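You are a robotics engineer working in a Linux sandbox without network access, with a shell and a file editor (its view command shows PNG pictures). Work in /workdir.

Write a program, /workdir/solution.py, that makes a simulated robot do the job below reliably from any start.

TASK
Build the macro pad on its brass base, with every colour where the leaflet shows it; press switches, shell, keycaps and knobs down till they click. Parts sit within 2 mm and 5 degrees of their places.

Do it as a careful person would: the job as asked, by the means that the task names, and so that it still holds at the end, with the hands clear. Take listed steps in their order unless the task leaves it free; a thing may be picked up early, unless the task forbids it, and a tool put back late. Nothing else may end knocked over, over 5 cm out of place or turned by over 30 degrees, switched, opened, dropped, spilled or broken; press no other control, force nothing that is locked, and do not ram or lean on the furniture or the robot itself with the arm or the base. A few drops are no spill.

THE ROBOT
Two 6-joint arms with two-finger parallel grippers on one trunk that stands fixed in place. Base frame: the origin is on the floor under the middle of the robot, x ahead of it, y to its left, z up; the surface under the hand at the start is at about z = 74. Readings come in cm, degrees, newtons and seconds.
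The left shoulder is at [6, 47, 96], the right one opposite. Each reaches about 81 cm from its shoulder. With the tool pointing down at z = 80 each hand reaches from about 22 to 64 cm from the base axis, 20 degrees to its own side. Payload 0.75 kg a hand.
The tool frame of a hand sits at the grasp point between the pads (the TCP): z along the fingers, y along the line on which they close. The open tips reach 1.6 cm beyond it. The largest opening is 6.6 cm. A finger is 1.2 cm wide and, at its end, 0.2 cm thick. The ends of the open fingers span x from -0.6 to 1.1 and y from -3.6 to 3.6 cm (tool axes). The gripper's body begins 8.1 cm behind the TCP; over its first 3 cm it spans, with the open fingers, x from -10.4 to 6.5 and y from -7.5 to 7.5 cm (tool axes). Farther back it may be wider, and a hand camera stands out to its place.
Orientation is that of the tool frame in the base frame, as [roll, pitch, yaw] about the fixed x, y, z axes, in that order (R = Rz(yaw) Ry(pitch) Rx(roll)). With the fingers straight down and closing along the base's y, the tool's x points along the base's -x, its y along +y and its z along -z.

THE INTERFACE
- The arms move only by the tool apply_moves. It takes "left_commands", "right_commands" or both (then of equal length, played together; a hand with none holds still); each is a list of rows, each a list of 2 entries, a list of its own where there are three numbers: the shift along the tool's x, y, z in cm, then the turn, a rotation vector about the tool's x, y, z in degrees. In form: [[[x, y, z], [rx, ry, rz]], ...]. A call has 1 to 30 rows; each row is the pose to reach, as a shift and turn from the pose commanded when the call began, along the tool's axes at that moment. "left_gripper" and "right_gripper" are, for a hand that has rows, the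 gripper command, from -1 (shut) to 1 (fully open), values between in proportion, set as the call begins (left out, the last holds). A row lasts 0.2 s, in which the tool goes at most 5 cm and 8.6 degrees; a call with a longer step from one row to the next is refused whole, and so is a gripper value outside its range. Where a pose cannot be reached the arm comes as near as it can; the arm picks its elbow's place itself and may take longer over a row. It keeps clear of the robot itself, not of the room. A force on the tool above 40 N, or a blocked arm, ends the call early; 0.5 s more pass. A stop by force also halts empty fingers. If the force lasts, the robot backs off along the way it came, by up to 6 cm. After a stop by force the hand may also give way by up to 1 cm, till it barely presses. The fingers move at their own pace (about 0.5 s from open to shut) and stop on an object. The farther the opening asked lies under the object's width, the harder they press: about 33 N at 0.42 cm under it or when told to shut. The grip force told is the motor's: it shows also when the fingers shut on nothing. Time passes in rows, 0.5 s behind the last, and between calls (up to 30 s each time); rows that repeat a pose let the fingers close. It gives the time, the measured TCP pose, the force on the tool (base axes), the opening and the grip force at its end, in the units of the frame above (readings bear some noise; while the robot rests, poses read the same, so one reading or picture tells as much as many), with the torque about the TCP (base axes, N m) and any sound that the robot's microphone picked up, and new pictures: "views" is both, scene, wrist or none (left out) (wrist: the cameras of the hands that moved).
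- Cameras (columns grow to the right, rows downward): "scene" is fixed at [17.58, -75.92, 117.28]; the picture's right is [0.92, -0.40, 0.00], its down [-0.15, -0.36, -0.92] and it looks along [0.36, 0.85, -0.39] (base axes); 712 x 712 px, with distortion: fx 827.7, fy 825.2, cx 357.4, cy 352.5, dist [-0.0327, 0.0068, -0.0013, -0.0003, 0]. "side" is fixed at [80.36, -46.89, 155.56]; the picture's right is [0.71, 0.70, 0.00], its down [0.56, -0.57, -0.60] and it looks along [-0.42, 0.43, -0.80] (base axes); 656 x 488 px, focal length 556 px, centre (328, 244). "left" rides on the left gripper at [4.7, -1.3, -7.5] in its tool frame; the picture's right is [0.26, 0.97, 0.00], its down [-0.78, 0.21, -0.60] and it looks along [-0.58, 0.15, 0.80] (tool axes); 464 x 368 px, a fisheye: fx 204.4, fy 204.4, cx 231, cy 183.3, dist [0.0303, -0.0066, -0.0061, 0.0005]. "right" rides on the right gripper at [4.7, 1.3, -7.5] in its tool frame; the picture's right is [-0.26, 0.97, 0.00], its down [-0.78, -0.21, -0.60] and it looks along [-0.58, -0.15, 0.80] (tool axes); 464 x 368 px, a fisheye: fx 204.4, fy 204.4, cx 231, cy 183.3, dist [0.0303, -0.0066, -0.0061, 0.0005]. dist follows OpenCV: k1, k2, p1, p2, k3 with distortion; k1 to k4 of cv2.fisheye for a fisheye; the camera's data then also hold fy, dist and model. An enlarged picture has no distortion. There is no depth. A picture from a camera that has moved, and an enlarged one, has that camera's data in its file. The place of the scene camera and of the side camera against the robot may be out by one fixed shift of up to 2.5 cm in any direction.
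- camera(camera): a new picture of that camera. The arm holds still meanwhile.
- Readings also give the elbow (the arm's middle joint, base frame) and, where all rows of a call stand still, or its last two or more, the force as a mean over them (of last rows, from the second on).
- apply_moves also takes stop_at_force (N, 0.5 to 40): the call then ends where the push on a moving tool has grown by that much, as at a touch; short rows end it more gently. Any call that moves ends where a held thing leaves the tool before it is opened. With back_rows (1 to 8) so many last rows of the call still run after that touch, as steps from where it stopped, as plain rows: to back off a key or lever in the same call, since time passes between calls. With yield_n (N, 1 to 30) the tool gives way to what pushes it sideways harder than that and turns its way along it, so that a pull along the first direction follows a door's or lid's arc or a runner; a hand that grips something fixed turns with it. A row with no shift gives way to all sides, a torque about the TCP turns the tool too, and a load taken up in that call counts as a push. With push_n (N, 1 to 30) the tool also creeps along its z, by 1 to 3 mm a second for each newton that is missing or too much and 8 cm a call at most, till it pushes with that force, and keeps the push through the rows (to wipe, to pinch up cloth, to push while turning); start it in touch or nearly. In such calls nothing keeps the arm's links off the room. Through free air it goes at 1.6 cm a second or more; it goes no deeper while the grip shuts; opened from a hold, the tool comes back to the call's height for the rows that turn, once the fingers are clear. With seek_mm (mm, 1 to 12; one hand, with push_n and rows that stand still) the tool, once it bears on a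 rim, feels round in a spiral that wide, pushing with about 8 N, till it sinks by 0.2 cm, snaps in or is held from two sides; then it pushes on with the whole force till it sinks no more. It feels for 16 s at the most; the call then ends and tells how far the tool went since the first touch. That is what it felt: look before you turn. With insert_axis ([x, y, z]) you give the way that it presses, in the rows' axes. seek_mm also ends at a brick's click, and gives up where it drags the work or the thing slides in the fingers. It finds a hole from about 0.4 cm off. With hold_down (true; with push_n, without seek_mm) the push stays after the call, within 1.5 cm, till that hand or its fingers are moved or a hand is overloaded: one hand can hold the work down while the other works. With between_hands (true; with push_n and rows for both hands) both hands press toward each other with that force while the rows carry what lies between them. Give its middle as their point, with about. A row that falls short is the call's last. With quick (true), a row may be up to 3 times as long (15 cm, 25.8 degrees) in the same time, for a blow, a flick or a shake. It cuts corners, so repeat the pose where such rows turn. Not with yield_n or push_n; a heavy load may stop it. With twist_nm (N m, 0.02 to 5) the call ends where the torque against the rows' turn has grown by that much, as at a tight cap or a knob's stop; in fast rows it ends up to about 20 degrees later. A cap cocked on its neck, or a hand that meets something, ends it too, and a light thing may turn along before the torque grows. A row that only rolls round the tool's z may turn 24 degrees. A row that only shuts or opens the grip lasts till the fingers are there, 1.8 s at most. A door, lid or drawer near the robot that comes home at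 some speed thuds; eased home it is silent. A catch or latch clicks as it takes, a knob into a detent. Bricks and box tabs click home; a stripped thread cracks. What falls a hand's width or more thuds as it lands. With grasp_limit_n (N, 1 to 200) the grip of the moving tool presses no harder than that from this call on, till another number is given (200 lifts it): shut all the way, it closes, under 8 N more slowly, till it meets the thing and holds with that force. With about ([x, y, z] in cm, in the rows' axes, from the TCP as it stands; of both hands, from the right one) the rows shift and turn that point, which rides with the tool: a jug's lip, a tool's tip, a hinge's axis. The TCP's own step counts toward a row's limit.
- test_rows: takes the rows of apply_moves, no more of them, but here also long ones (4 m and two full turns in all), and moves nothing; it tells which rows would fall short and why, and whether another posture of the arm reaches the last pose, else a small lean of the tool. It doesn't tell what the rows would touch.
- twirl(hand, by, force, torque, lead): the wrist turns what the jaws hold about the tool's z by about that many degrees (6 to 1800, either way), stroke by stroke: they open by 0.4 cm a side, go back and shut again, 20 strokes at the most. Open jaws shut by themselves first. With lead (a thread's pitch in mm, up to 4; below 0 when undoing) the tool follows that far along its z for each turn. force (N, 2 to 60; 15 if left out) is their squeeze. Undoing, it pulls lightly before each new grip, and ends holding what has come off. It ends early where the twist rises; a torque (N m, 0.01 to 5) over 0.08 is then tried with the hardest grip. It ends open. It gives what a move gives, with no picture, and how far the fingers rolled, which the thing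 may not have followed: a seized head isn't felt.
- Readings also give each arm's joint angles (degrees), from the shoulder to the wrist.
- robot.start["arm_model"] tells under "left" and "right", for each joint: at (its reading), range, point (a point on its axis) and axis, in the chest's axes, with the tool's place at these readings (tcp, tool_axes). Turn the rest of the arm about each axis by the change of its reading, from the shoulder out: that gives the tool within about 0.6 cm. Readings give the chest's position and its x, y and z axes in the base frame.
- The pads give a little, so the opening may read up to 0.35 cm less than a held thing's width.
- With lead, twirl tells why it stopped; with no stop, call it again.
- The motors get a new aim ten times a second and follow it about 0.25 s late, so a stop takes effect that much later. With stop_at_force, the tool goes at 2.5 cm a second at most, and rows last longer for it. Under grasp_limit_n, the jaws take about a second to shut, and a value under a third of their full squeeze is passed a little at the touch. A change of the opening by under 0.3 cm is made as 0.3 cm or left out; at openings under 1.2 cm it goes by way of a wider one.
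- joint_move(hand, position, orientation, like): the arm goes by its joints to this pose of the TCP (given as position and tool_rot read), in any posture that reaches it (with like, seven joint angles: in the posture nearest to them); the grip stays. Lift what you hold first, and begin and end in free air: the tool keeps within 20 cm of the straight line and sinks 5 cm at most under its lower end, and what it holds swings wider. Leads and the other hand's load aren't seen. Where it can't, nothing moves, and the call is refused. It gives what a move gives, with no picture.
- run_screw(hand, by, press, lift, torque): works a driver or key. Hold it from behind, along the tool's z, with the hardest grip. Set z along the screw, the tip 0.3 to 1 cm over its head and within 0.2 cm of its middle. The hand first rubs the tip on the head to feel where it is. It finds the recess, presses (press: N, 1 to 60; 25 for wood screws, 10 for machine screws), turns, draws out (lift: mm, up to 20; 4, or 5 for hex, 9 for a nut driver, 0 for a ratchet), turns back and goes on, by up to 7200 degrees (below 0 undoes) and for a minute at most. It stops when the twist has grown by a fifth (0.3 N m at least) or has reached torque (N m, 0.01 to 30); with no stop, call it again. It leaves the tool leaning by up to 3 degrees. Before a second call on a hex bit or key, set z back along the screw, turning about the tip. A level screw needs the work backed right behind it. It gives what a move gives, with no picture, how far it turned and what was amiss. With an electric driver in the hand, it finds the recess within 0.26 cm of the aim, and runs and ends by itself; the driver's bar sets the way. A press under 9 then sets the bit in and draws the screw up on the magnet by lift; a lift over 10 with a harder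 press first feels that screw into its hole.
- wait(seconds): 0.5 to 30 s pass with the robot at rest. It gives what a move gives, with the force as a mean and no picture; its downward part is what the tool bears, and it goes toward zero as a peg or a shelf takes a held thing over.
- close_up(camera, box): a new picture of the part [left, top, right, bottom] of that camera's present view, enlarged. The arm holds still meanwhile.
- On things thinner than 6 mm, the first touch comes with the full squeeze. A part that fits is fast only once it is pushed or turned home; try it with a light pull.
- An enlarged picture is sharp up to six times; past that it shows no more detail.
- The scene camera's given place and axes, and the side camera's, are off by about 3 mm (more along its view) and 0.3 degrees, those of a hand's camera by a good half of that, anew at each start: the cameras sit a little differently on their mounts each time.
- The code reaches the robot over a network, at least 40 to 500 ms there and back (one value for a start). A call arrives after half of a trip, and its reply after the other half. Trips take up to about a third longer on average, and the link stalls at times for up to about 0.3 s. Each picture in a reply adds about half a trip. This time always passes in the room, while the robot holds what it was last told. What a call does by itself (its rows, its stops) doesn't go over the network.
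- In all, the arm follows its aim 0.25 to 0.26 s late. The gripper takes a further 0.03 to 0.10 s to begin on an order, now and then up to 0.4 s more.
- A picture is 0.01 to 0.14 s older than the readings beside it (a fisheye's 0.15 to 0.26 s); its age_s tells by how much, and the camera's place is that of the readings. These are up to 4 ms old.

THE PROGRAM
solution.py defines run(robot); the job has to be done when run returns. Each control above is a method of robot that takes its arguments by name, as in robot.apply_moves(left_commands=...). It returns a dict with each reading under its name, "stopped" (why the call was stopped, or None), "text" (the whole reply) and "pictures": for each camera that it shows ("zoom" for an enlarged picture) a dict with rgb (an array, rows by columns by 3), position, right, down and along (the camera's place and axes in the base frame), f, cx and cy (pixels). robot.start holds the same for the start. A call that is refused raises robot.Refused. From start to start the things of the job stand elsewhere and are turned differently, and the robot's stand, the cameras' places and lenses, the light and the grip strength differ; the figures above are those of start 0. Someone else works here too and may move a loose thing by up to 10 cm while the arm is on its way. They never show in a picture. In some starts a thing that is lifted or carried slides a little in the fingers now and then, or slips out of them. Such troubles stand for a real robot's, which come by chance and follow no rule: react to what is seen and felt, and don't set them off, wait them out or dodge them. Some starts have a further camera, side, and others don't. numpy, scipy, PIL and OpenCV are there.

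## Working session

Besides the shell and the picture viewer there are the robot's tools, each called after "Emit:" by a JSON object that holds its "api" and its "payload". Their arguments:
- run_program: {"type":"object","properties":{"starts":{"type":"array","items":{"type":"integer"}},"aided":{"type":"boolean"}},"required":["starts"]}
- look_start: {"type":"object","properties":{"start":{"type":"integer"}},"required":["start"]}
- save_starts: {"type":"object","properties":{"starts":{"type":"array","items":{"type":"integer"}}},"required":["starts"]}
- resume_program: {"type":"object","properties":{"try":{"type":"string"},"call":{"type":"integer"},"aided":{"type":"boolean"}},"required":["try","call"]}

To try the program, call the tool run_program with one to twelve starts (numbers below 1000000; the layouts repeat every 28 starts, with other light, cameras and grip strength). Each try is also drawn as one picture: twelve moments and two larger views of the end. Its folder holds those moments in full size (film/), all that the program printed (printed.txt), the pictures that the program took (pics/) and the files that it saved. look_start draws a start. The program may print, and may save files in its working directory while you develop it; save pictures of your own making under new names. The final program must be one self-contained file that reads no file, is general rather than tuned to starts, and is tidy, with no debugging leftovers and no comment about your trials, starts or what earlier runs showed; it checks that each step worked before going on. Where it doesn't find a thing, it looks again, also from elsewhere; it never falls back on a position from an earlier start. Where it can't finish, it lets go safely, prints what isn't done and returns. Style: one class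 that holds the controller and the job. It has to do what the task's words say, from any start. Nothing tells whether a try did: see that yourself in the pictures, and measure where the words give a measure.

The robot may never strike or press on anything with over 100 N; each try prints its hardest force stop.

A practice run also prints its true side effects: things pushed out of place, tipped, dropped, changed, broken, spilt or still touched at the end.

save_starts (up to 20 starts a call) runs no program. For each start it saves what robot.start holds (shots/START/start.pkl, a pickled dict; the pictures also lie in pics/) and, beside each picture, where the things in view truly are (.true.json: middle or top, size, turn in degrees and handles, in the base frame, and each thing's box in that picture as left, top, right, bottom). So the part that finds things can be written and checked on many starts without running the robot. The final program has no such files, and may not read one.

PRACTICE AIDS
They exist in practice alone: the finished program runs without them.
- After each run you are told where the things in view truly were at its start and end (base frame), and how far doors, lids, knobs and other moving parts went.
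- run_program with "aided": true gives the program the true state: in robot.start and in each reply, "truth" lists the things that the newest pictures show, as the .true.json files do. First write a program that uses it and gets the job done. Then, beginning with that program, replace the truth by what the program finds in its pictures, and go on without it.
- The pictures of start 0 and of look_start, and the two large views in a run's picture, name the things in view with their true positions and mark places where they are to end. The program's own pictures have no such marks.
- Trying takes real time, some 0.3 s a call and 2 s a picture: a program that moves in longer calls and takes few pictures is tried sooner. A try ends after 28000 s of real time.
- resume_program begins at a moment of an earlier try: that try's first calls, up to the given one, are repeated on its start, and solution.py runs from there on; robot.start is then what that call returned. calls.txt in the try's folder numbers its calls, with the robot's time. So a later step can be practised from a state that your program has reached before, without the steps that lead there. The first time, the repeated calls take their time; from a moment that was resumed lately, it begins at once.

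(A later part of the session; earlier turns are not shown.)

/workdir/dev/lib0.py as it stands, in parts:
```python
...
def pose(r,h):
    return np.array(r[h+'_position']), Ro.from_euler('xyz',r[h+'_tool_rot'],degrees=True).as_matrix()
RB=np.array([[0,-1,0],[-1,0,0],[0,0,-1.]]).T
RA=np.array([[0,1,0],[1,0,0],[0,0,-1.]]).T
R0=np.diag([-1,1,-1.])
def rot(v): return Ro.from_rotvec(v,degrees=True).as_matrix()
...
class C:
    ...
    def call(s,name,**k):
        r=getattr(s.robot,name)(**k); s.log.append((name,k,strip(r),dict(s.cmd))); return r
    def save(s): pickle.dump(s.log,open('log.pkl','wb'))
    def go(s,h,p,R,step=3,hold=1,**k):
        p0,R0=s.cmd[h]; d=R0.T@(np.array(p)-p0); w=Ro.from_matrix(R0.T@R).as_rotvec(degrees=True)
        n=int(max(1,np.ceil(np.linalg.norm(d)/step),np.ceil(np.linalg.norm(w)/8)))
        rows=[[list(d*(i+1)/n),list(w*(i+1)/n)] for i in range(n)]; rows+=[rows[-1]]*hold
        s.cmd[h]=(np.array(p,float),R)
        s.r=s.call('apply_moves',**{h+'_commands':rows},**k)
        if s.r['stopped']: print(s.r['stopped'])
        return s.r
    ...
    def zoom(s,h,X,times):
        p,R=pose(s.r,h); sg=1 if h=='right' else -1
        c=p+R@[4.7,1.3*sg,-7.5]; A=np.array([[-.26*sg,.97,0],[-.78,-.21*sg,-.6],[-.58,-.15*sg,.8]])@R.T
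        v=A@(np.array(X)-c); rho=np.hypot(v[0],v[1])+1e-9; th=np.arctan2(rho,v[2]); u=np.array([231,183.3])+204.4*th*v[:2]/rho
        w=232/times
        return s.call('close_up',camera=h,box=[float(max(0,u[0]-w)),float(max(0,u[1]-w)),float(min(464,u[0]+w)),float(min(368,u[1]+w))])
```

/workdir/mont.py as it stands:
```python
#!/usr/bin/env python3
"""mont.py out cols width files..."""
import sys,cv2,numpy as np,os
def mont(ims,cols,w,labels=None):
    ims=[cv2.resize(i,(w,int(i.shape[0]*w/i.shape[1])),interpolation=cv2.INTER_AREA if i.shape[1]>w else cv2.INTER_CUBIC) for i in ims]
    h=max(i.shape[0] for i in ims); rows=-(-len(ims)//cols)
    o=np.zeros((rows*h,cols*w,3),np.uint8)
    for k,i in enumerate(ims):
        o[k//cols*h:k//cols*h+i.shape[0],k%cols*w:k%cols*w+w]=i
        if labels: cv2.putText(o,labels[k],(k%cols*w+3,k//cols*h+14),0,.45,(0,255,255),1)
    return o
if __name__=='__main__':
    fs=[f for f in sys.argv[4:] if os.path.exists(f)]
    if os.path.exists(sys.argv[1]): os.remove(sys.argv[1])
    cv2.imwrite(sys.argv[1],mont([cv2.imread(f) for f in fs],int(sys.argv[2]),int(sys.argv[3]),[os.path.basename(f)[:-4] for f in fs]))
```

View /workdir/tmp/a.png

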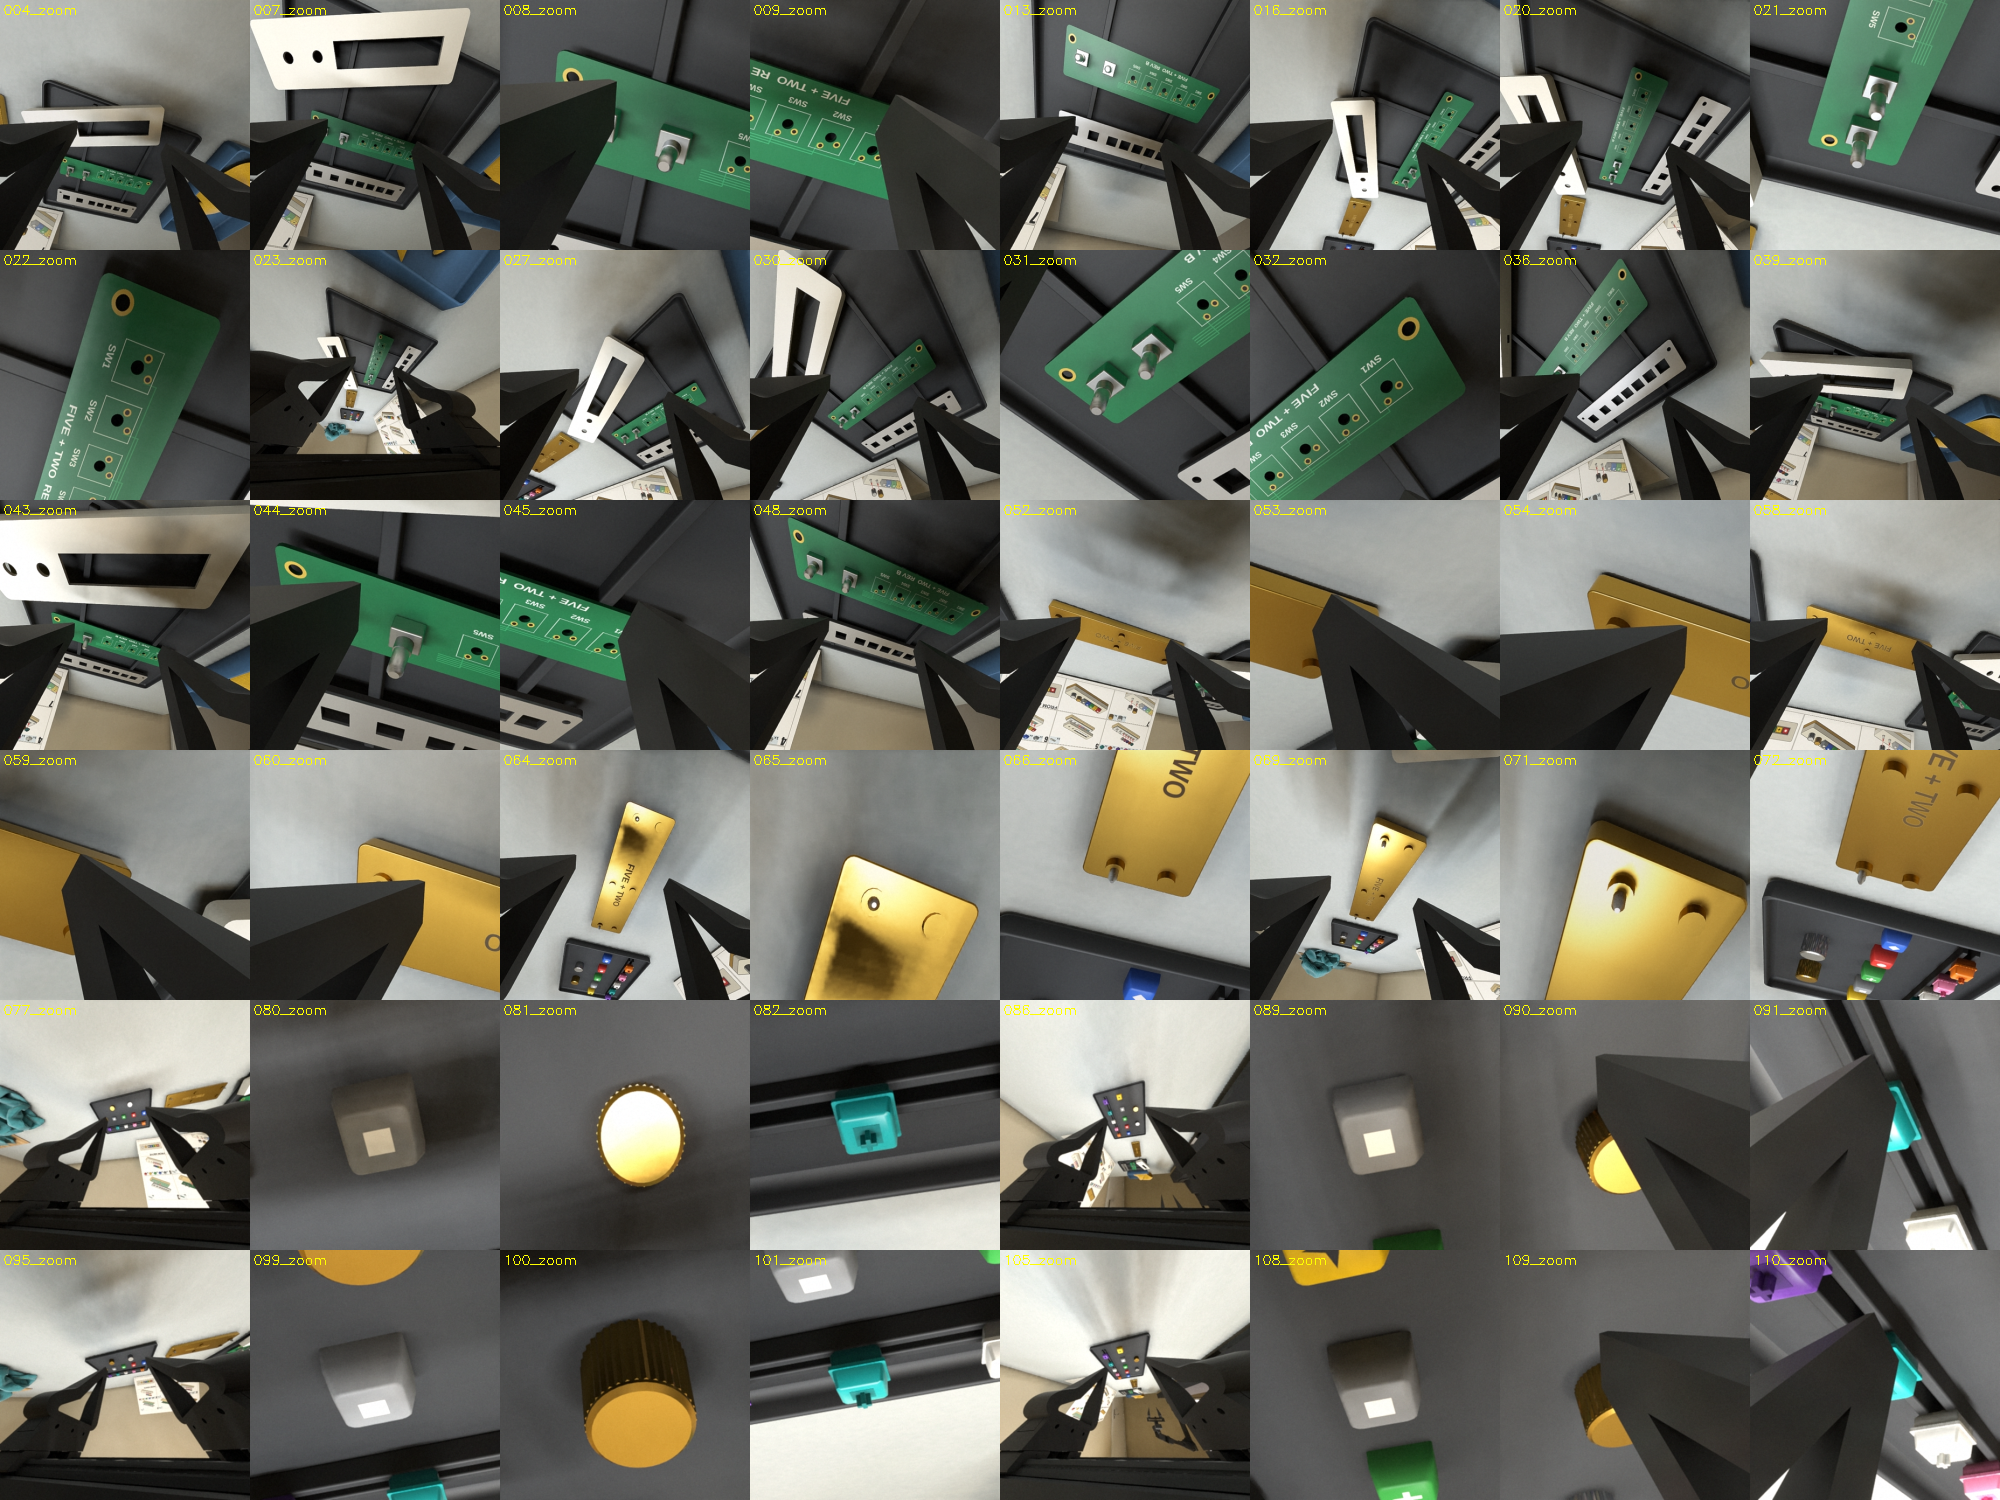

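```bash
cd /workdir; mkdir -p src; cat > src/10_geometry.py <<'E'
# ---------------------------------------------------------------- frames

def frame(p=(0, 0, 0), turn=(0, 0, 0)):
    """Rigid transform from a place (cm) and a rotation vector (degrees)."""
    T = np.eye(4)
    T[:3, :3] = Rotation.from_rotvec(turn, degrees=True).as_matrix()
    T[:3, 3] = p
    return T


def inv(T):
    out = np.eye(4)
    out[:3, :3] = T[:3, :3].T
    out[:3, 3] = -T[:3, :3].T @ T[:3, 3]
    return out


def apply(T, points):
    return np.asarray(points, float) @ T[:3, :3].T + T[:3, 3]


def turn_of(T):
    return Rotation.from_matrix(T[:3, :3]).as_rotvec(degrees=True)


def yaw_of(T):
    return np.degrees(np.arctan2(T[1, 0], T[0, 0]))


def tilt_of(T):
    return np.degrees(np.arccos(np.clip(T[2, 2], -1, 1)))


def wrap(angle):
    return (angle + 180) % 360 - 180


def shifted(T, by):
    return frame(by) @ T


def unit(v):
    return v / (np.linalg.norm(v, axis=-1, keepdims=True) + 1e-12)


# ---------------------------------------------------------------- shapes
# A shape is a set of convex solids, which hide what lies behind them, and of
# points along its edges. An edge point is a row of: place, direction, the
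# normals of the two faces that meet there, 1 for a crease or 0 for an edge
# that shows in outline only, and the length of edge that the point stands for.

def shape(*pieces):
    return SimpleNamespace(edges=np.vstack([np.zeros((0, 14))] + [p.edges for p in pieces]),
                           solids=[s for p in pieces for s in p.solids])


def edge_points(a, b, n1, n2, crease, step):
    length = np.linalg.norm(b - a)
    if length < 1e-4:
        return np.zeros((0, 14))
    n = int(np.ceil(length / step))
    places = a + np.outer((np.arange(n) + 0.5) / n, b - a)
    return np.hstack([places, np.tile(np.r_[(b - a) / length, n1, n2, crease, length / n], (n, 1))])


def solid(points):
    points = np.asarray(points, float)
    planes = np.unique(np.round(ConvexHull(points).equations, 4), axis=0)
    middle = (points.min(0) + points.max(0)) / 2
    hull = SimpleNamespace(planes=planes, middle=middle, radius=np.linalg.norm(points - middle, axis=1).max())
    return SimpleNamespace(edges=np.zeros((0, 14)), solids=[hull])


def block(xs, ys, zs):
    return solid([(x, y, z) for x in xs for y in ys for z in zs])


def outline(z, hx, hy, r, at=(0, 0)):
    """Corners of a rounded rectangle; with r = hx = hy it is a circle."""
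    angles = np.radians(np.linspace(0, 90, 7))
    quarters = [np.c_[sx * (hx - r) + r * np.cos(angles + k * np.pi / 2),
                      sy * (hy - r) + r * np.sin(angles + k * np.pi / 2)]
                for k, (sx, sy) in enumerate([(1, 1), (-1, 1), (-1, -1), (1, -1)])]
    flat = np.vstack(quarters) + at
    return np.c_[flat, np.full(len(flat), z)]


def loft(levels, at=(0, 0), step=0.1, hides=True):
    """Convex body through level outlines, each (z, half x, half y, corner radius, crease)."""
    rings = np.array([outline(*level[:4], at) for level in levels])
    along = np.roll(rings, -1, 1) - rings
    rings = rings[:, np.linalg.norm(along, axis=2).max(0) > 1e-4]
    ahead = np.roll(rings, -1, 1)
    sides = unit(np.cross(ahead[1:] - rings[:-1], rings[1:] - ahead[:-1]))
    cap = np.tile([0, 0, 1.0], (1, rings.shape[1], 1))
    faces = np.concatenate([-cap, sides, cap])
    rows = []
    for k, level in enumerate(levels):
        for i in range(rings.shape[1]):
            rows.append(edge_points(rings[k, i], ahead[k, i], faces[k, i], faces[k + 1, i], level[4], step))
            if k:
                rows.append(edge_points(rings[k - 1, i], rings[k, i], faces[k, i - 1], faces[k, i], 0, step))
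    return SimpleNamespace(edges=np.vstack(rows), solids=solid(rings.reshape(-1, 3)).solids if hides else [])


def slab(z0, z1, hx, hy, r, at=(0, 0), step=0.1, foot=1, hides=True):
    return loft([(z0, hx, hy, r, foot), (z1, hx, hy, r, 1)], at, step, hides)


def drawn(corners, step=0.1):
    """Closed line on a face that looks up: the rim of a hole or a printed mark."""
    corners, up = np.asarray(corners, float), np.array([0, 0, 1.0])
    rows = [edge_points(a, b, up, up, 1, step) for a, b in zip(corners, np.roll(corners, -1, 0))]
    return SimpleNamespace(edges=np.vstack(rows), solids=[])


def moved(form, T):
    edges = form.edges.copy()
    edges[:, :3] = apply(T, edges[:, :3])
    for k in (3, 6, 9):
        edges[:, k:k + 3] = edges[:, k:k + 3] @ T[:3, :3].T
    return SimpleNamespace(edges=edges, solids=[
        SimpleNamespace(planes=s.planes @ inv(T), middle=apply(T, s.middle), radius=s.radius) for s in form.solids])


def hidden(form, eye, points):
    """Which points the solids of a shape hide from an eye, all in the shape's frame."""
    out = np.zeros(len(points), bool)
    rays = points - eye
    length = np.linalg.norm(rays, axis=1)
    rays = rays / length[:, None]
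    for s in form.solids:
        reach = s.middle - eye
        near = np.flatnonzero(~out & (reach @ reach - (rays @ reach) ** 2 < s.radius ** 2))
        if len(near):
            slope = rays[near] @ s.planes[:, :3].T
            cross = -(s.planes[:, :3] @ eye + s.planes[:, 3] + 0.006) / np.where(np.abs(slope) < 1e-9, 1e-9, slope)
            enter = np.where(slope < 0, cross, 0).max(1)
            leave = np.minimum(np.where(slope >= 0, cross, np.inf).min(1), length[near])
            out[near[enter < leave]] = True
    return out


E
cat > src/30_vision.py <<'E'
# ---------------------------------------------------------------- pictures

def view_of(picture):
    """A picture with its camera's place and the colour slopes that edges are sought in."""
    T = np.eye(4)
    T[:3, :3] = Rotation.from_matrix(np.array([picture[k] for k in ("right", "down", "along")]).T).as_matrix()
    T[:3, 3] = picture["position"]
    rgb = np.ascontiguousarray(picture["rgb"], np.uint8)
    return SimpleNamespace(rgb=rgb, T=T, f=np.array([picture["f"], picture.get("fy", picture["f"])], float),
                           c=np.array([picture["cx"], picture["cy"]], float) - PIXEL_CENTRE,
                           model=picture.get("model"), dist=picture.get("dist"), slopes=None)


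def project(view, points):
    """Pixels of points given in the camera's own frame."""
    x, y, z = np.moveaxis(points, -1, 0)
    if view.model == "fisheye":
        rho = np.hypot(x, y) + 1e-9
        theta = np.arctan2(rho, z)
        scale = np.minimum(theta, 1.4)
        scale = theta * (1 + sum(k * scale ** (2 * i + 2) for i, k in enumerate(view.dist))) / rho
        x, y = x * scale, y * scale
    else:
        z = np.maximum(z, 1e-3)
        x, y = x / z, y / z
        if view.model == "radial":
            k1, k2, p1, p2, k3 = view.dist
            r = np.minimum(x * x + y * y, 1.0)
            s = 1 + k1 * r + k2 * r ** 2 + k3 * r ** 3
            x, y = x * s + 2 * p1 * x * y + p2 * (r + 2 * x * x), y * s + p1 * (r + 2 * y * y) + 2 * p2 * x * y
    return np.stack([x, y], -1) * view.f + view.c


def in_picture(view, pixels, margin=4):
    rows, columns = view.rgb.shape[:2]
    inside = (pixels > margin).all(-1) & (pixels < np.array([columns, rows]) - 1 - margin).all(-1)
    if view.model == "fisheye":
        inside &= np.linalg.norm(pixels - view.c, axis=-1) < columns / 2 - 12
    return inside


def sample(image, pixels):
    pixels = pixels.astype(np.float32)
    return cv2.remap(image, pixels[..., 0], pixels[..., 1], cv2.INTER_LINEAR, borderMode=cv2.BORDER_REPLICATE)


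def slopes_of(view):
    if view.slopes is None:
        light = cv2.GaussianBlur(view.rgb.astype(np.float32), (0, 0), 0.9)
        level = np.sqrt(light + 6)
        grey = level.mean(2, keepdims=True)
        level = grey + 1.6 * (level - grey)
        view.slopes = [cv2.Sobel(level, cv2.CV_32F, *d, ksize=3) / 8 for d in ((1, 0), (0, 1))]
    return view.slopes


def seen_edges(view, form, pose, others, gap=4.0):
    """Edge points of a shape that a view should show, about `gap` pixels apart.

    Gives their rows in form.edges, pixels, picture normals, how they move along
    these normals as the shape shifts and turns (cm, degrees), and their weights.
    """
    to_camera = inv(view.T) @ pose
    eye = inv(to_camera)[:3, 3]
    e = form.edges
    look = unit(eye - e[:, :3])
    a, b = (look * e[:, 6:9]).sum(1), (look * e[:, 9:12]).sum(1)
    rows = np.flatnonzero((a * b < 0) | ((e[:, 12] > 0) & (np.minimum(a, b) > 0.05)))
    rows = rows[in_picture(view, project(view, apply(to_camera, e[rows, :3])))]
    places = e[rows, :3]
    pixels = project(view, apply(to_camera, places))
    shift = np.stack([project(view, apply(to_camera, places + 0.01 * d)) - pixels for d in np.eye(3)], -1) / 0.01
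    along = np.einsum("nij,nj->ni", shift, e[rows, 3:6])
    length = np.linalg.norm(along, axis=1) * e[rows, 13]
    keep = np.diff(np.floor(np.cumsum(np.r_[0, length]) / gap)) > 0
    keep[keep] = ~hidden(form, eye, places[keep])
    for other, other_pose in others:
        T = inv(other_pose) @ pose
        keep[keep] = ~hidden(other, apply(T, eye), apply(T, places[keep]))
    normal = unit(along[keep])[:, ::-1] * [1, -1]
    move = np.einsum("ni,nij->nj", normal, shift[keep])
    move = np.hstack([move, np.radians(np.cross(places[keep], move))])
    return SimpleNamespace(rows=rows[keep], pixels=pixels[keep], normal=normal, move=move,
                           weight=np.clip(length[keep] / gap, 1, 2))


def edge_peaks(view, points, reach, most=6):
    """The likeliest picture edges across each point: their offsets in pixels and strengths (0 to 1)."""
    offsets = np.arange(-reach - 1, reach + 2)
    along = points.normal[:, ::-1] * [-1, 1]
    line = points.pixels[:, None] + offsets[None, :, None] * points.normal[:, None]
    gx, gy = (sum(sample(g, line + k * along[:, None]) for k in (-1.5, 0, 1.5)) / 3 for g in slopes_of(view))
    nx, ny = points.normal[:, 0, None, None], points.normal[:, 1, None, None]
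    across = np.sqrt(((gx * nx + gy * ny) ** 2).mean(2))
    askew = ((gx * ny - gy * nx) ** 2).mean(2)[:, 1:-1]
    left, mid, right = across[:, :-2], across[:, 1:-1], across[:, 2:]
    strength = (0.75 * mid ** 2 / (mid ** 2 + 0.13 ** 2) + 0.25 * mid / (mid + 0.6)) \
        * np.exp(-askew / (mid ** 2 + 1e-6) / 0.25) * ((mid > left) & (mid >= right))
    strength *= in_picture(view, line[:, 1:-1], 1)
    place = offsets[1:-1] + np.clip(0.5 * (right - left) / (2 * mid - left - right + 1e-9), -0.5, 0.5)
    best = np.argsort(-strength, 1)[:, :most]
    return np.take_along_axis(place, best, 1), np.take_along_axis(strength, best, 1)


def best_shift(move, weight, place, strength, mean, root, rng):
    """Small change of pose that lays most edge points on picture edges, by narrowing random search.

    The change is mean + root @ u, with u expected to be about normal.
    """
    gain, start = move @ root, move @ mean
    spread = np.sqrt((gain ** 2).sum(1))
    reach = int(np.abs(place).max()) + 2
    grid = np.arange(-reach, reach + 0.25, 0.5, dtype=np.float32)
    gaps = (grid[None, None] - place[:, :, None].astype(np.float32)) ** 2
    first = np.arange(len(move)) * len(grid)
    pool = np.zeros((1, gain.shape[1]))
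    blur = max(1.0, float(np.median(spread)) * 0.35)
    size = 1.2
    for level in range(9):
        table = (strength[:, :, None].astype(np.float32) * np.exp(gaps / (-2 * blur ** 2))).max(1)
        table[:, [0, -1]] = 0
        table = (table - table.mean(1, keepdims=True) * 0.5) * weight[:, None]
        count = 1500 if level == 0 else 500
        noise = rng.normal(size=(count, gain.shape[1]))
        if level:
            stiff = np.eye(gain.shape[1]) / size ** 2 + gain.T @ gain / (len(gain) * blur ** 2) * 3
            noise = noise @ np.linalg.cholesky(np.linalg.inv(stiff)).T
        tries = np.vstack([pool, pool[rng.integers(len(pool), size=count)] + noise * (1 if level else size)])
        cell = np.clip(((start + tries @ gain.T + reach) * 2 + 0.5).astype(np.int32), 0, len(grid) - 1)
        score = table.ravel()[cell + first].sum(1) / weight.sum() - 0.004 * (tries ** 2).sum(1)
        pool = tries[np.argsort(-score)[:max(4, 40 - 6 * level)]]
        blur, size = max(1.0, blur * 0.7), size * 0.85
    return mean + root @ pool[0]


def fit(views, form, pose, doubt, others=(), rounds=4, seed=0):
    """Pose of a shape that best lays its edges on those in the views.

    `doubt` is the covariance of the first guess, as a shift and turn in the shape's
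    own frame. Gives the pose, its covariance, the share of the edge points that
    found an edge (`score`) and their number.
    """
    rng, guess = np.random.default_rng(seed), pose
    root = np.linalg.cholesky(doubt)
    belief = np.linalg.inv(doubt)
    result = SimpleNamespace(pose=pose, doubt=doubt, score=0.0, count=0)
    for turn in range(rounds):
        seen = [(v, seen_edges(v, form, pose, others, 4.0 if turn else 6.0)) for v in views]
        seen = [(v, s) for v, s in seen if len(s.rows)]
        if sum(len(s.rows) for _, s in seen) < 12:
            return result
        move = np.vstack([s.move for _, s in seen])
        weight = np.concatenate([s.weight for _, s in seen])
        back = inv(pose) @ guess
        mean = np.r_[back[:3, 3], turn_of(back)]
        spread = np.median(np.linalg.norm(move @ root, axis=1))
        narrow = 1.0 if turn == 0 else 0.3 if turn == 1 and spread > 4 else 0.0
        reach = int(np.clip(3 * spread * narrow + 4, 4, 70))
        place, strength = (np.vstack(p) for p in zip(*[edge_peaks(v, s, reach, 9 if reach > 20 else 4) for v, s in seen]))
        change = np.zeros(6)
        if narrow:
            change = best_shift(move, weight, place, strength, change, root * narrow, rng)
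        for blur in (1.5, 1.2, 1.0, 0.8, 0.8, 0.8):
            miss = place - (move @ change)[:, None]
            like = strength * np.exp(-0.5 * (miss / blur) ** 2)
            share = like / (like.sum(1, keepdims=True) + 0.15)
            pull = share.sum(1) * weight * min(1.0, 60 / weight.sum()) / 0.7 ** 2
            aim = (share * place).sum(1) / (share.sum(1) + 1e-9)
            info = belief + (move.T * pull) @ move
            change = np.linalg.solve(info, belief @ mean + move.T @ (pull * aim))
        pose = pose @ frame(change[:3], change[3:])
        found = (strength * np.exp(-0.5 * ((place - (move @ change)[:, None]) / 1.2) ** 2)).max(1)
        result = SimpleNamespace(pose=pose, doubt=np.linalg.inv(info), count=len(found),
                                 score=float(found @ weight / weight.sum()))
    return result


def doubt_of(shift, turn):
    return np.diag(np.r_[np.broadcast_to(shift, 3), np.broadcast_to(turn, 3)] ** 2.0)


E
cat > src/00_head.py <<'E'
"""Builds the macro pad on its brass base."""
from types import SimpleNamespace

import cv2
import numpy as np
from scipy.spatial import ConvexHull
from scipy.spatial.transform import Rotation

PIXEL_CENTRE = 0.5

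E
cat > dev/v.py <<'E'
import glob,json,os,sys,pickle,time
sys.path.insert(0,'/workdir')
for _f in sorted(glob.glob('/workdir/src/[0-3]*.py')): exec(compile(open(_f).read(),_f,'exec'))
from mont import mont
np.set_printoptions(precision=2,suppress=True,linewidth=200)
def load(run,n,kind='zoom'):
    f=f'{run}/pics/{n:03d}_{kind}'; p=json.load(open(f+'.json')); p['rgb']=cv2.imread(f+'.png')[...,::-1]
    v=view_of(p); v.name=f'{n}'; return v
def draw(v,items,others=(),k=2,crop=None):
    im=cv2.resize(v.rgb[...,::-1],None,fx=k,fy=k,interpolation=cv2.INTER_CUBIC); allp=[]
    for i,(form,pose) in enumerate(items):
        s=seen_edges(v,form,pose,list(others)+[it for j,it in enumerate(items) if j!=i],3.0)
        for p in s.pixels: cv2.circle(im,tuple(np.round(((p+.5)*k-.5)*16).astype(int)),12,[(0,0,255),(255,0,255),(255,255,0)][i%3],-1,cv2.LINE_AA,4)
        allp.append(s.pixels)
    allp=np.vstack(allp)
    if crop is not None and len(allp):
        c=(allp.min(0)+allp.max(0))/2*k; w=int(((allp.max(0)-allp.min(0)).max()/2+crop)*k)
        im=cv2.getRectSubPix(im,(2*w,2*w),tuple(np.round(c)+.5))
    return im
def ortho(v,pose,z,hx,hy,k=50,c=(0,0)):
    xs=np.arange(-hx,hx,1/k)+c[0]; ys=np.arange(hy,-hy,-1/k)+c[1]
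    X=np.stack(list(np.meshgrid(xs,ys))+[np.full((len(ys),len(xs)),z)],-1)
    return sample(v.rgb[...,::-1].copy(),project(v,apply(inv(v.T)@pose,X)))
E
cat > tmp/t1.py <<'E'
exec(open('dev/v.py').read())
run='runs/009_start20'
out=[]
for nm,n,form,pose,z in (('board',13,slab(0,.16,8.6,2.1,.3),frame([55,31.5,75.2],[0,0,-90]),.16),('board',20,slab(0,.16,8.6,2.1,.3),frame([55,31.5,75.2],[0,0,-90]),.16),
    ('plate',36,slab(.35,.5,8.6,2.1,.3),frame([63.1,31.5,75.2],[0,0,-90]),.5),('shell',7,slab(0,1.6,9.1,2.6,.4),frame([45.8,27.3,75.4],[0,0,-69]),1.6),('base',64,slab(0,.9,9.1,2.6,.4),frame([49,5,74],[0,0,-90]),.9)):
    v=load(run,n); t=time.time()
    r=fit([v],form,pose,doubt_of(.7,3)); print(nm,r.score,r.count,r.pose[:3,3]-pose[:3,3],turn_of(r.pose@inv(pose)),time.time()-t)
    im=ortho(v,r.pose,z,10,3,80)
    for x in range(-9,10): cv2.line(im,(800+x*80,0),(800+x*80,15),(0,0,255)); cv2.putText(im,str(x),(800+x*80,28),0,.4,(0,255,255))
    out.append(im[20:-20] if 0 else im)
cv2.imwrite('tmp/a.png',np.vstack([out[0],out[2],out[3],out[4]]))
E
python3 tmp/t1.py
```

```text
board 0.8697955611157863 184 [0.28 0.32 0.19] [ 0.81 -1.87 -3.44] 0.0919656753540039
board 0.8170872709824148 134 [-0.03  0.14  0.25] [ 1.09 -1.8  -3.64] 0.08866548538208008
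plate 0.9279109487242417 189 [ 0.05 -0.    0.32] [ 0.97 -2.61 -3.44] 0.07007789611816406
shell 0.900485364991187 246 [-0.    0.41  0.05] [ 1.01 -1.32 -4.16] 0.13652849197387695
base 0.8931347312951708 155 [ 0.03 -0.19  0.11] [-0.07 -1.   -3.56] 0.06657671928405762
```

View /workdir/tmp/a.png

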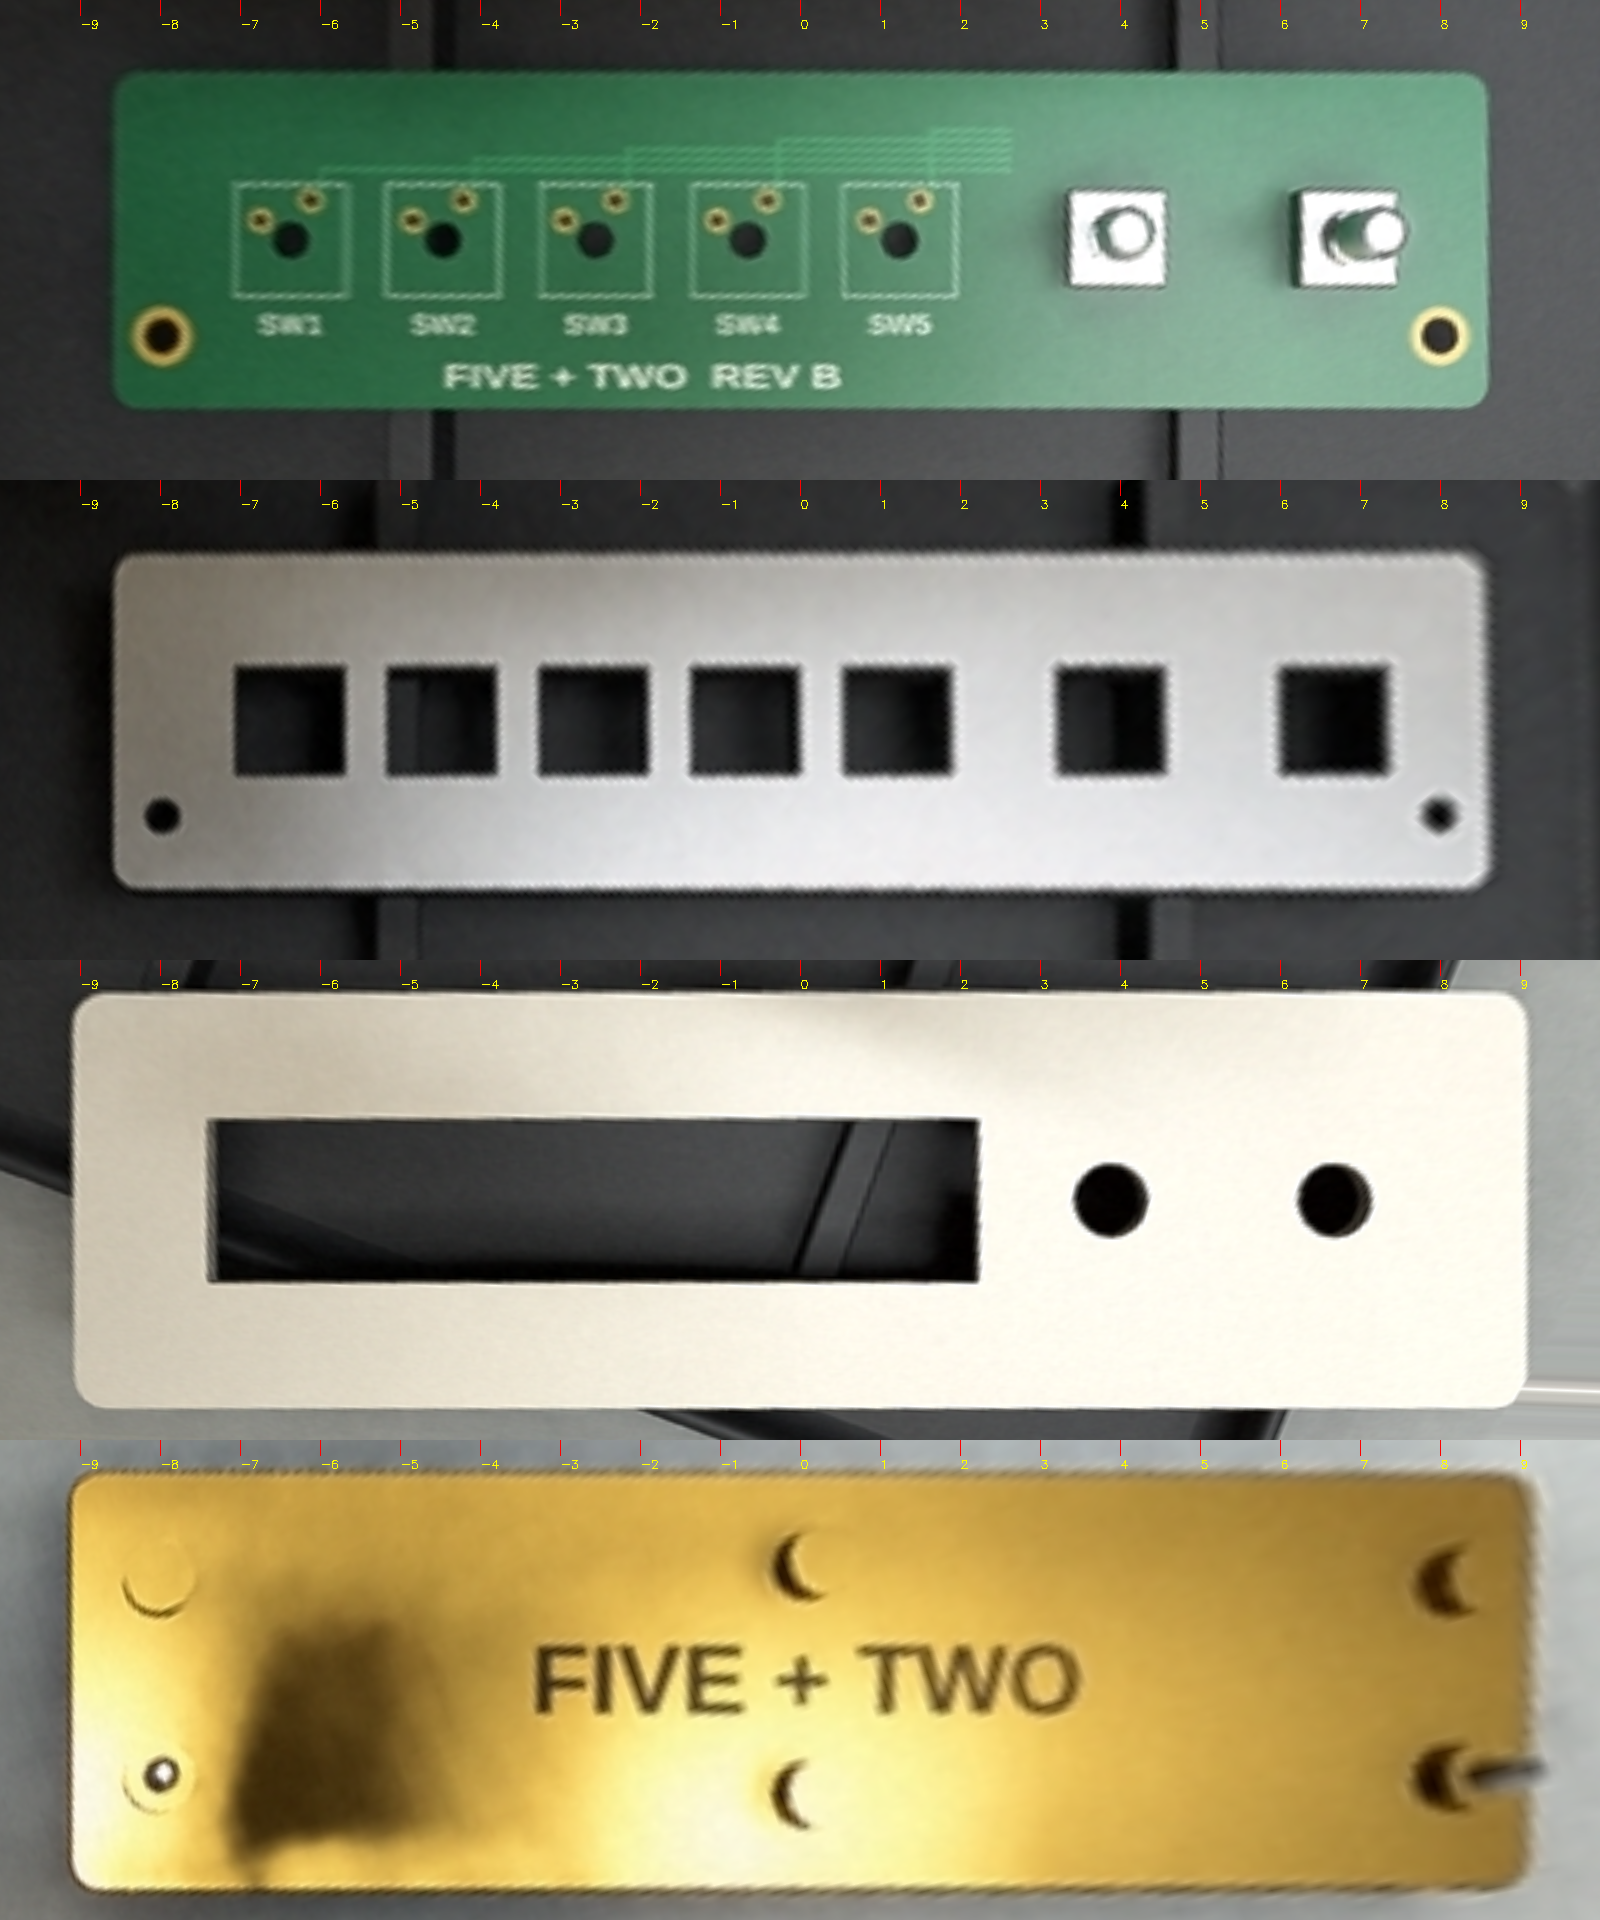

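```bash
cd /workdir
cat dev/lib0.py > solution.py; cat >> solution.py <<'E'
def run(robot):
    c=C(robot)
    def fixed(cam,X,times):
        p=robot.start['pictures'][cam]; v=np.array([p['right'],p['down'],p['along']])@(np.array(X)-p['position'])
        u=p['f']*v[:2]/v[2]+[p['cx'],p['cy']]; w=p['rgb'].shape[1]/2/times; h=p['rgb'].shape[0]/2/times
        try: c.call('close_up',camera=cam,box=[float(u[0]-w),float(u[1]-h),float(u[0]+w),float(u[1]+h)])
        except robot.Refused as e: print(e)
    try:
        c.go('left',[33,20,88],RA); c.go('right',[30,-12,88],RB)
        fixed('scene',[61.4,-26,75.8],6); fixed('scene',[54,-26,75],6); fixed('scene',[54,-2,75],6); fixed('scene',[60,26,76],6); fixed('scene',[68,26,76],6)
        for g in (1,.5,0,-.5,-1):
            for h in ('left','right'):
                c.go(h,*c.cmd[h],hold=4,**{h+'_gripper':g},views='wrist'); print(h,g,c.r[h+'_gripper_width'])
                c.call('close_up',camera=h,box=[140,90,324,274])
        c.go('left',[33,20,88],RA,left_gripper=1); 
        c.go('right',[36,-3,80],rot([0,0,0])@RB,right_gripper=-.5)
        c.go('left',[30,14,81],rot([0,0,25])@rot([-30,0,0])@RA)
        c.zoom('left',[36,-3,81],3); c.zoom('left',[36,-3,79],6)
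        c.go('right',[36,-3,80],R0)
        c.zoom('left',[36,-3,81],3); c.zoom('left',[36,-3,79],6)
        c.go('left',[33,20,88],RA)
        c.go('right',[52,-26,88],R0,right_gripper=1)
        for P,R in (([55,-26.5,80],rot([0,-25,0])@R0),([53,-26.5,80.5],rot([0,-50,0])@R0),([50,-31,79],rot([0,0,25])@rot([0,-40,0])@R0)):
            c.go('right',P,R,hold=2)
            c.zoom('right',[61.4,-26,75.8],6); c.zoom('right',[56.6,-26,75],6)
    finally: c.save()
E
```

```text
(no output)
```

Emit:
{"api": "run_program", "payload": {"starts": [5]}}

```text
start 5: the program ran to its end; ended at 54 s after 46 calls; force stops 0; side effects: none; picture: runs/010_start5/film.png
truly, at the start (base frame, cm): green pad board middle [60.0, 31.5, 76.4], turned -90.0 degrees; silver pad plate middle [68.1, 31.5, 75.4], turned -90.0 degrees; cream pad shell middle [51.9, 31.5, 76.0], turned -90.0 degrees; teal pad switch middle [61.8, -26.0, 75.8], turned -87.0 degrees; orange pad switch middle [61.2, -13.4, 75.8], turned -87.0 degrees; purple pad switch middle [62.0, -30.2, 75.8], turned -87.0 degrees; pink pad switch middle [61.4, -17.6, 75.8], turned -87.0 degrees; white pad switch middle [61.6, -21.8, 75.8], turned -87.0 degrees; red pad keycap middle [56.4, -17.6, 75.0], turned -87.0 degrees; yellow pad keycap middle [57.0, -30.8, 75.0], turned -87.0 degrees; green pad keycap middle [56.6, -22.0, 75.0], turned -87.0 degrees; blue pad keycap middle [56.2, -13.2, 75.0], turned -87.0 degrees; grey pad keycap middle [56.8, -26.4, 75.0], turned -87.0 degrees; gold pad knob middle [51.8, -25.7, 75.1], turned -87.0 degrees; silver pad knob middle [51.4, -18.7, 75.1], turned -87.0 degrees; brass pad base middle [54.0, 5.0, 75.1], turned -90.0 degrees
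truly, at the end (base frame, cm): green pad board middle [60.0, 31.5, 76.4], turned -90.0 degrees; silver pad plate middle [68.1, 31.5, 75.4], turned -90.0 degrees; cream pad shell middle [51.9, 31.5, 76.0], turned -90.0 degrees; teal pad switch middle [61.8, -26.0, 75.8], turned -87.0 degrees; orange pad switch middle [61.2, -13.4, 75.8], turned -87.0 degrees; purple pad switch middle [62.0, -30.2, 75.8], turned -87.0 degrees; pink pad switch middle [61.4, -17.6, 75.8], turned -87.0 degrees; white pad switch middle [61.6, -21.8, 75.8], turned -87.0 degrees; red pad keycap middle [56.4, -17.6, 75.0], turned -87.0 degrees; yellow pad keycap middle [57.0, -30.8, 75.0], turned -87.0 degrees; green pad keycap middle [56.6, -22.0, 75.0], turned -87.0 degrees; blue pad keycap middle [56.2, -13.2, 75.0], turned -87.0 degrees; grey pad keycap middle [56.8, -26.4, 75.0], turned -87.0 degrees; gold pad knob middle [51.8, -25.7, 75.1], turned -87.0 degrees; silver pad knob middle [51.4, -18.7, 75.1], turned -87.0 degrees; black key parts tray middle [56.6, -22.0, 74.7], turned -87.0 degrees
left 1 6.59
right 1 6.59
left 0.5 5.0
right 0.5 5.0
left 0 3.29
right 0 3.29
left -0.5 1.59
right -0.5 1.59
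left -1 0.0
right -1 0.0
```

```bash
cd /workdir; ls runs/010_start5/pics/*.png | xargs -n1 basename | tr '\n' ' '; Z=(runs/010_start5/pics/*zoom.png); ./mont.py tmp/a.png 5 400 ${Z[@]:0:5} ${Z[@]:15:10}
```

```text
000_left.png 000_right.png 000_scene.png 000_side.png 004_zoom.png 005_zoom.png 006_zoom.png 007_zoom.png 008_zoom.png 009_left.png 010_zoom.png 011_right.png 013_zoom.png 014_left.png 015_zoom.png 016_right.png 017_zoom.png 019_left.png 020_zoom.png 021_right.png 022_zoom.png 023_left.png 025_zoom.png 026_right.png 027_zoom.png 028_left.png 029_zoom.png 031_right.png 032_zoom.png 037_zoom.png 038_zoom.png 041_zoom.png 042_zoom.png 047_zoom.png 048_zoom.png 050_zoom.png 051_zoom.png 054_zoom.png 055_zoom.png 
```

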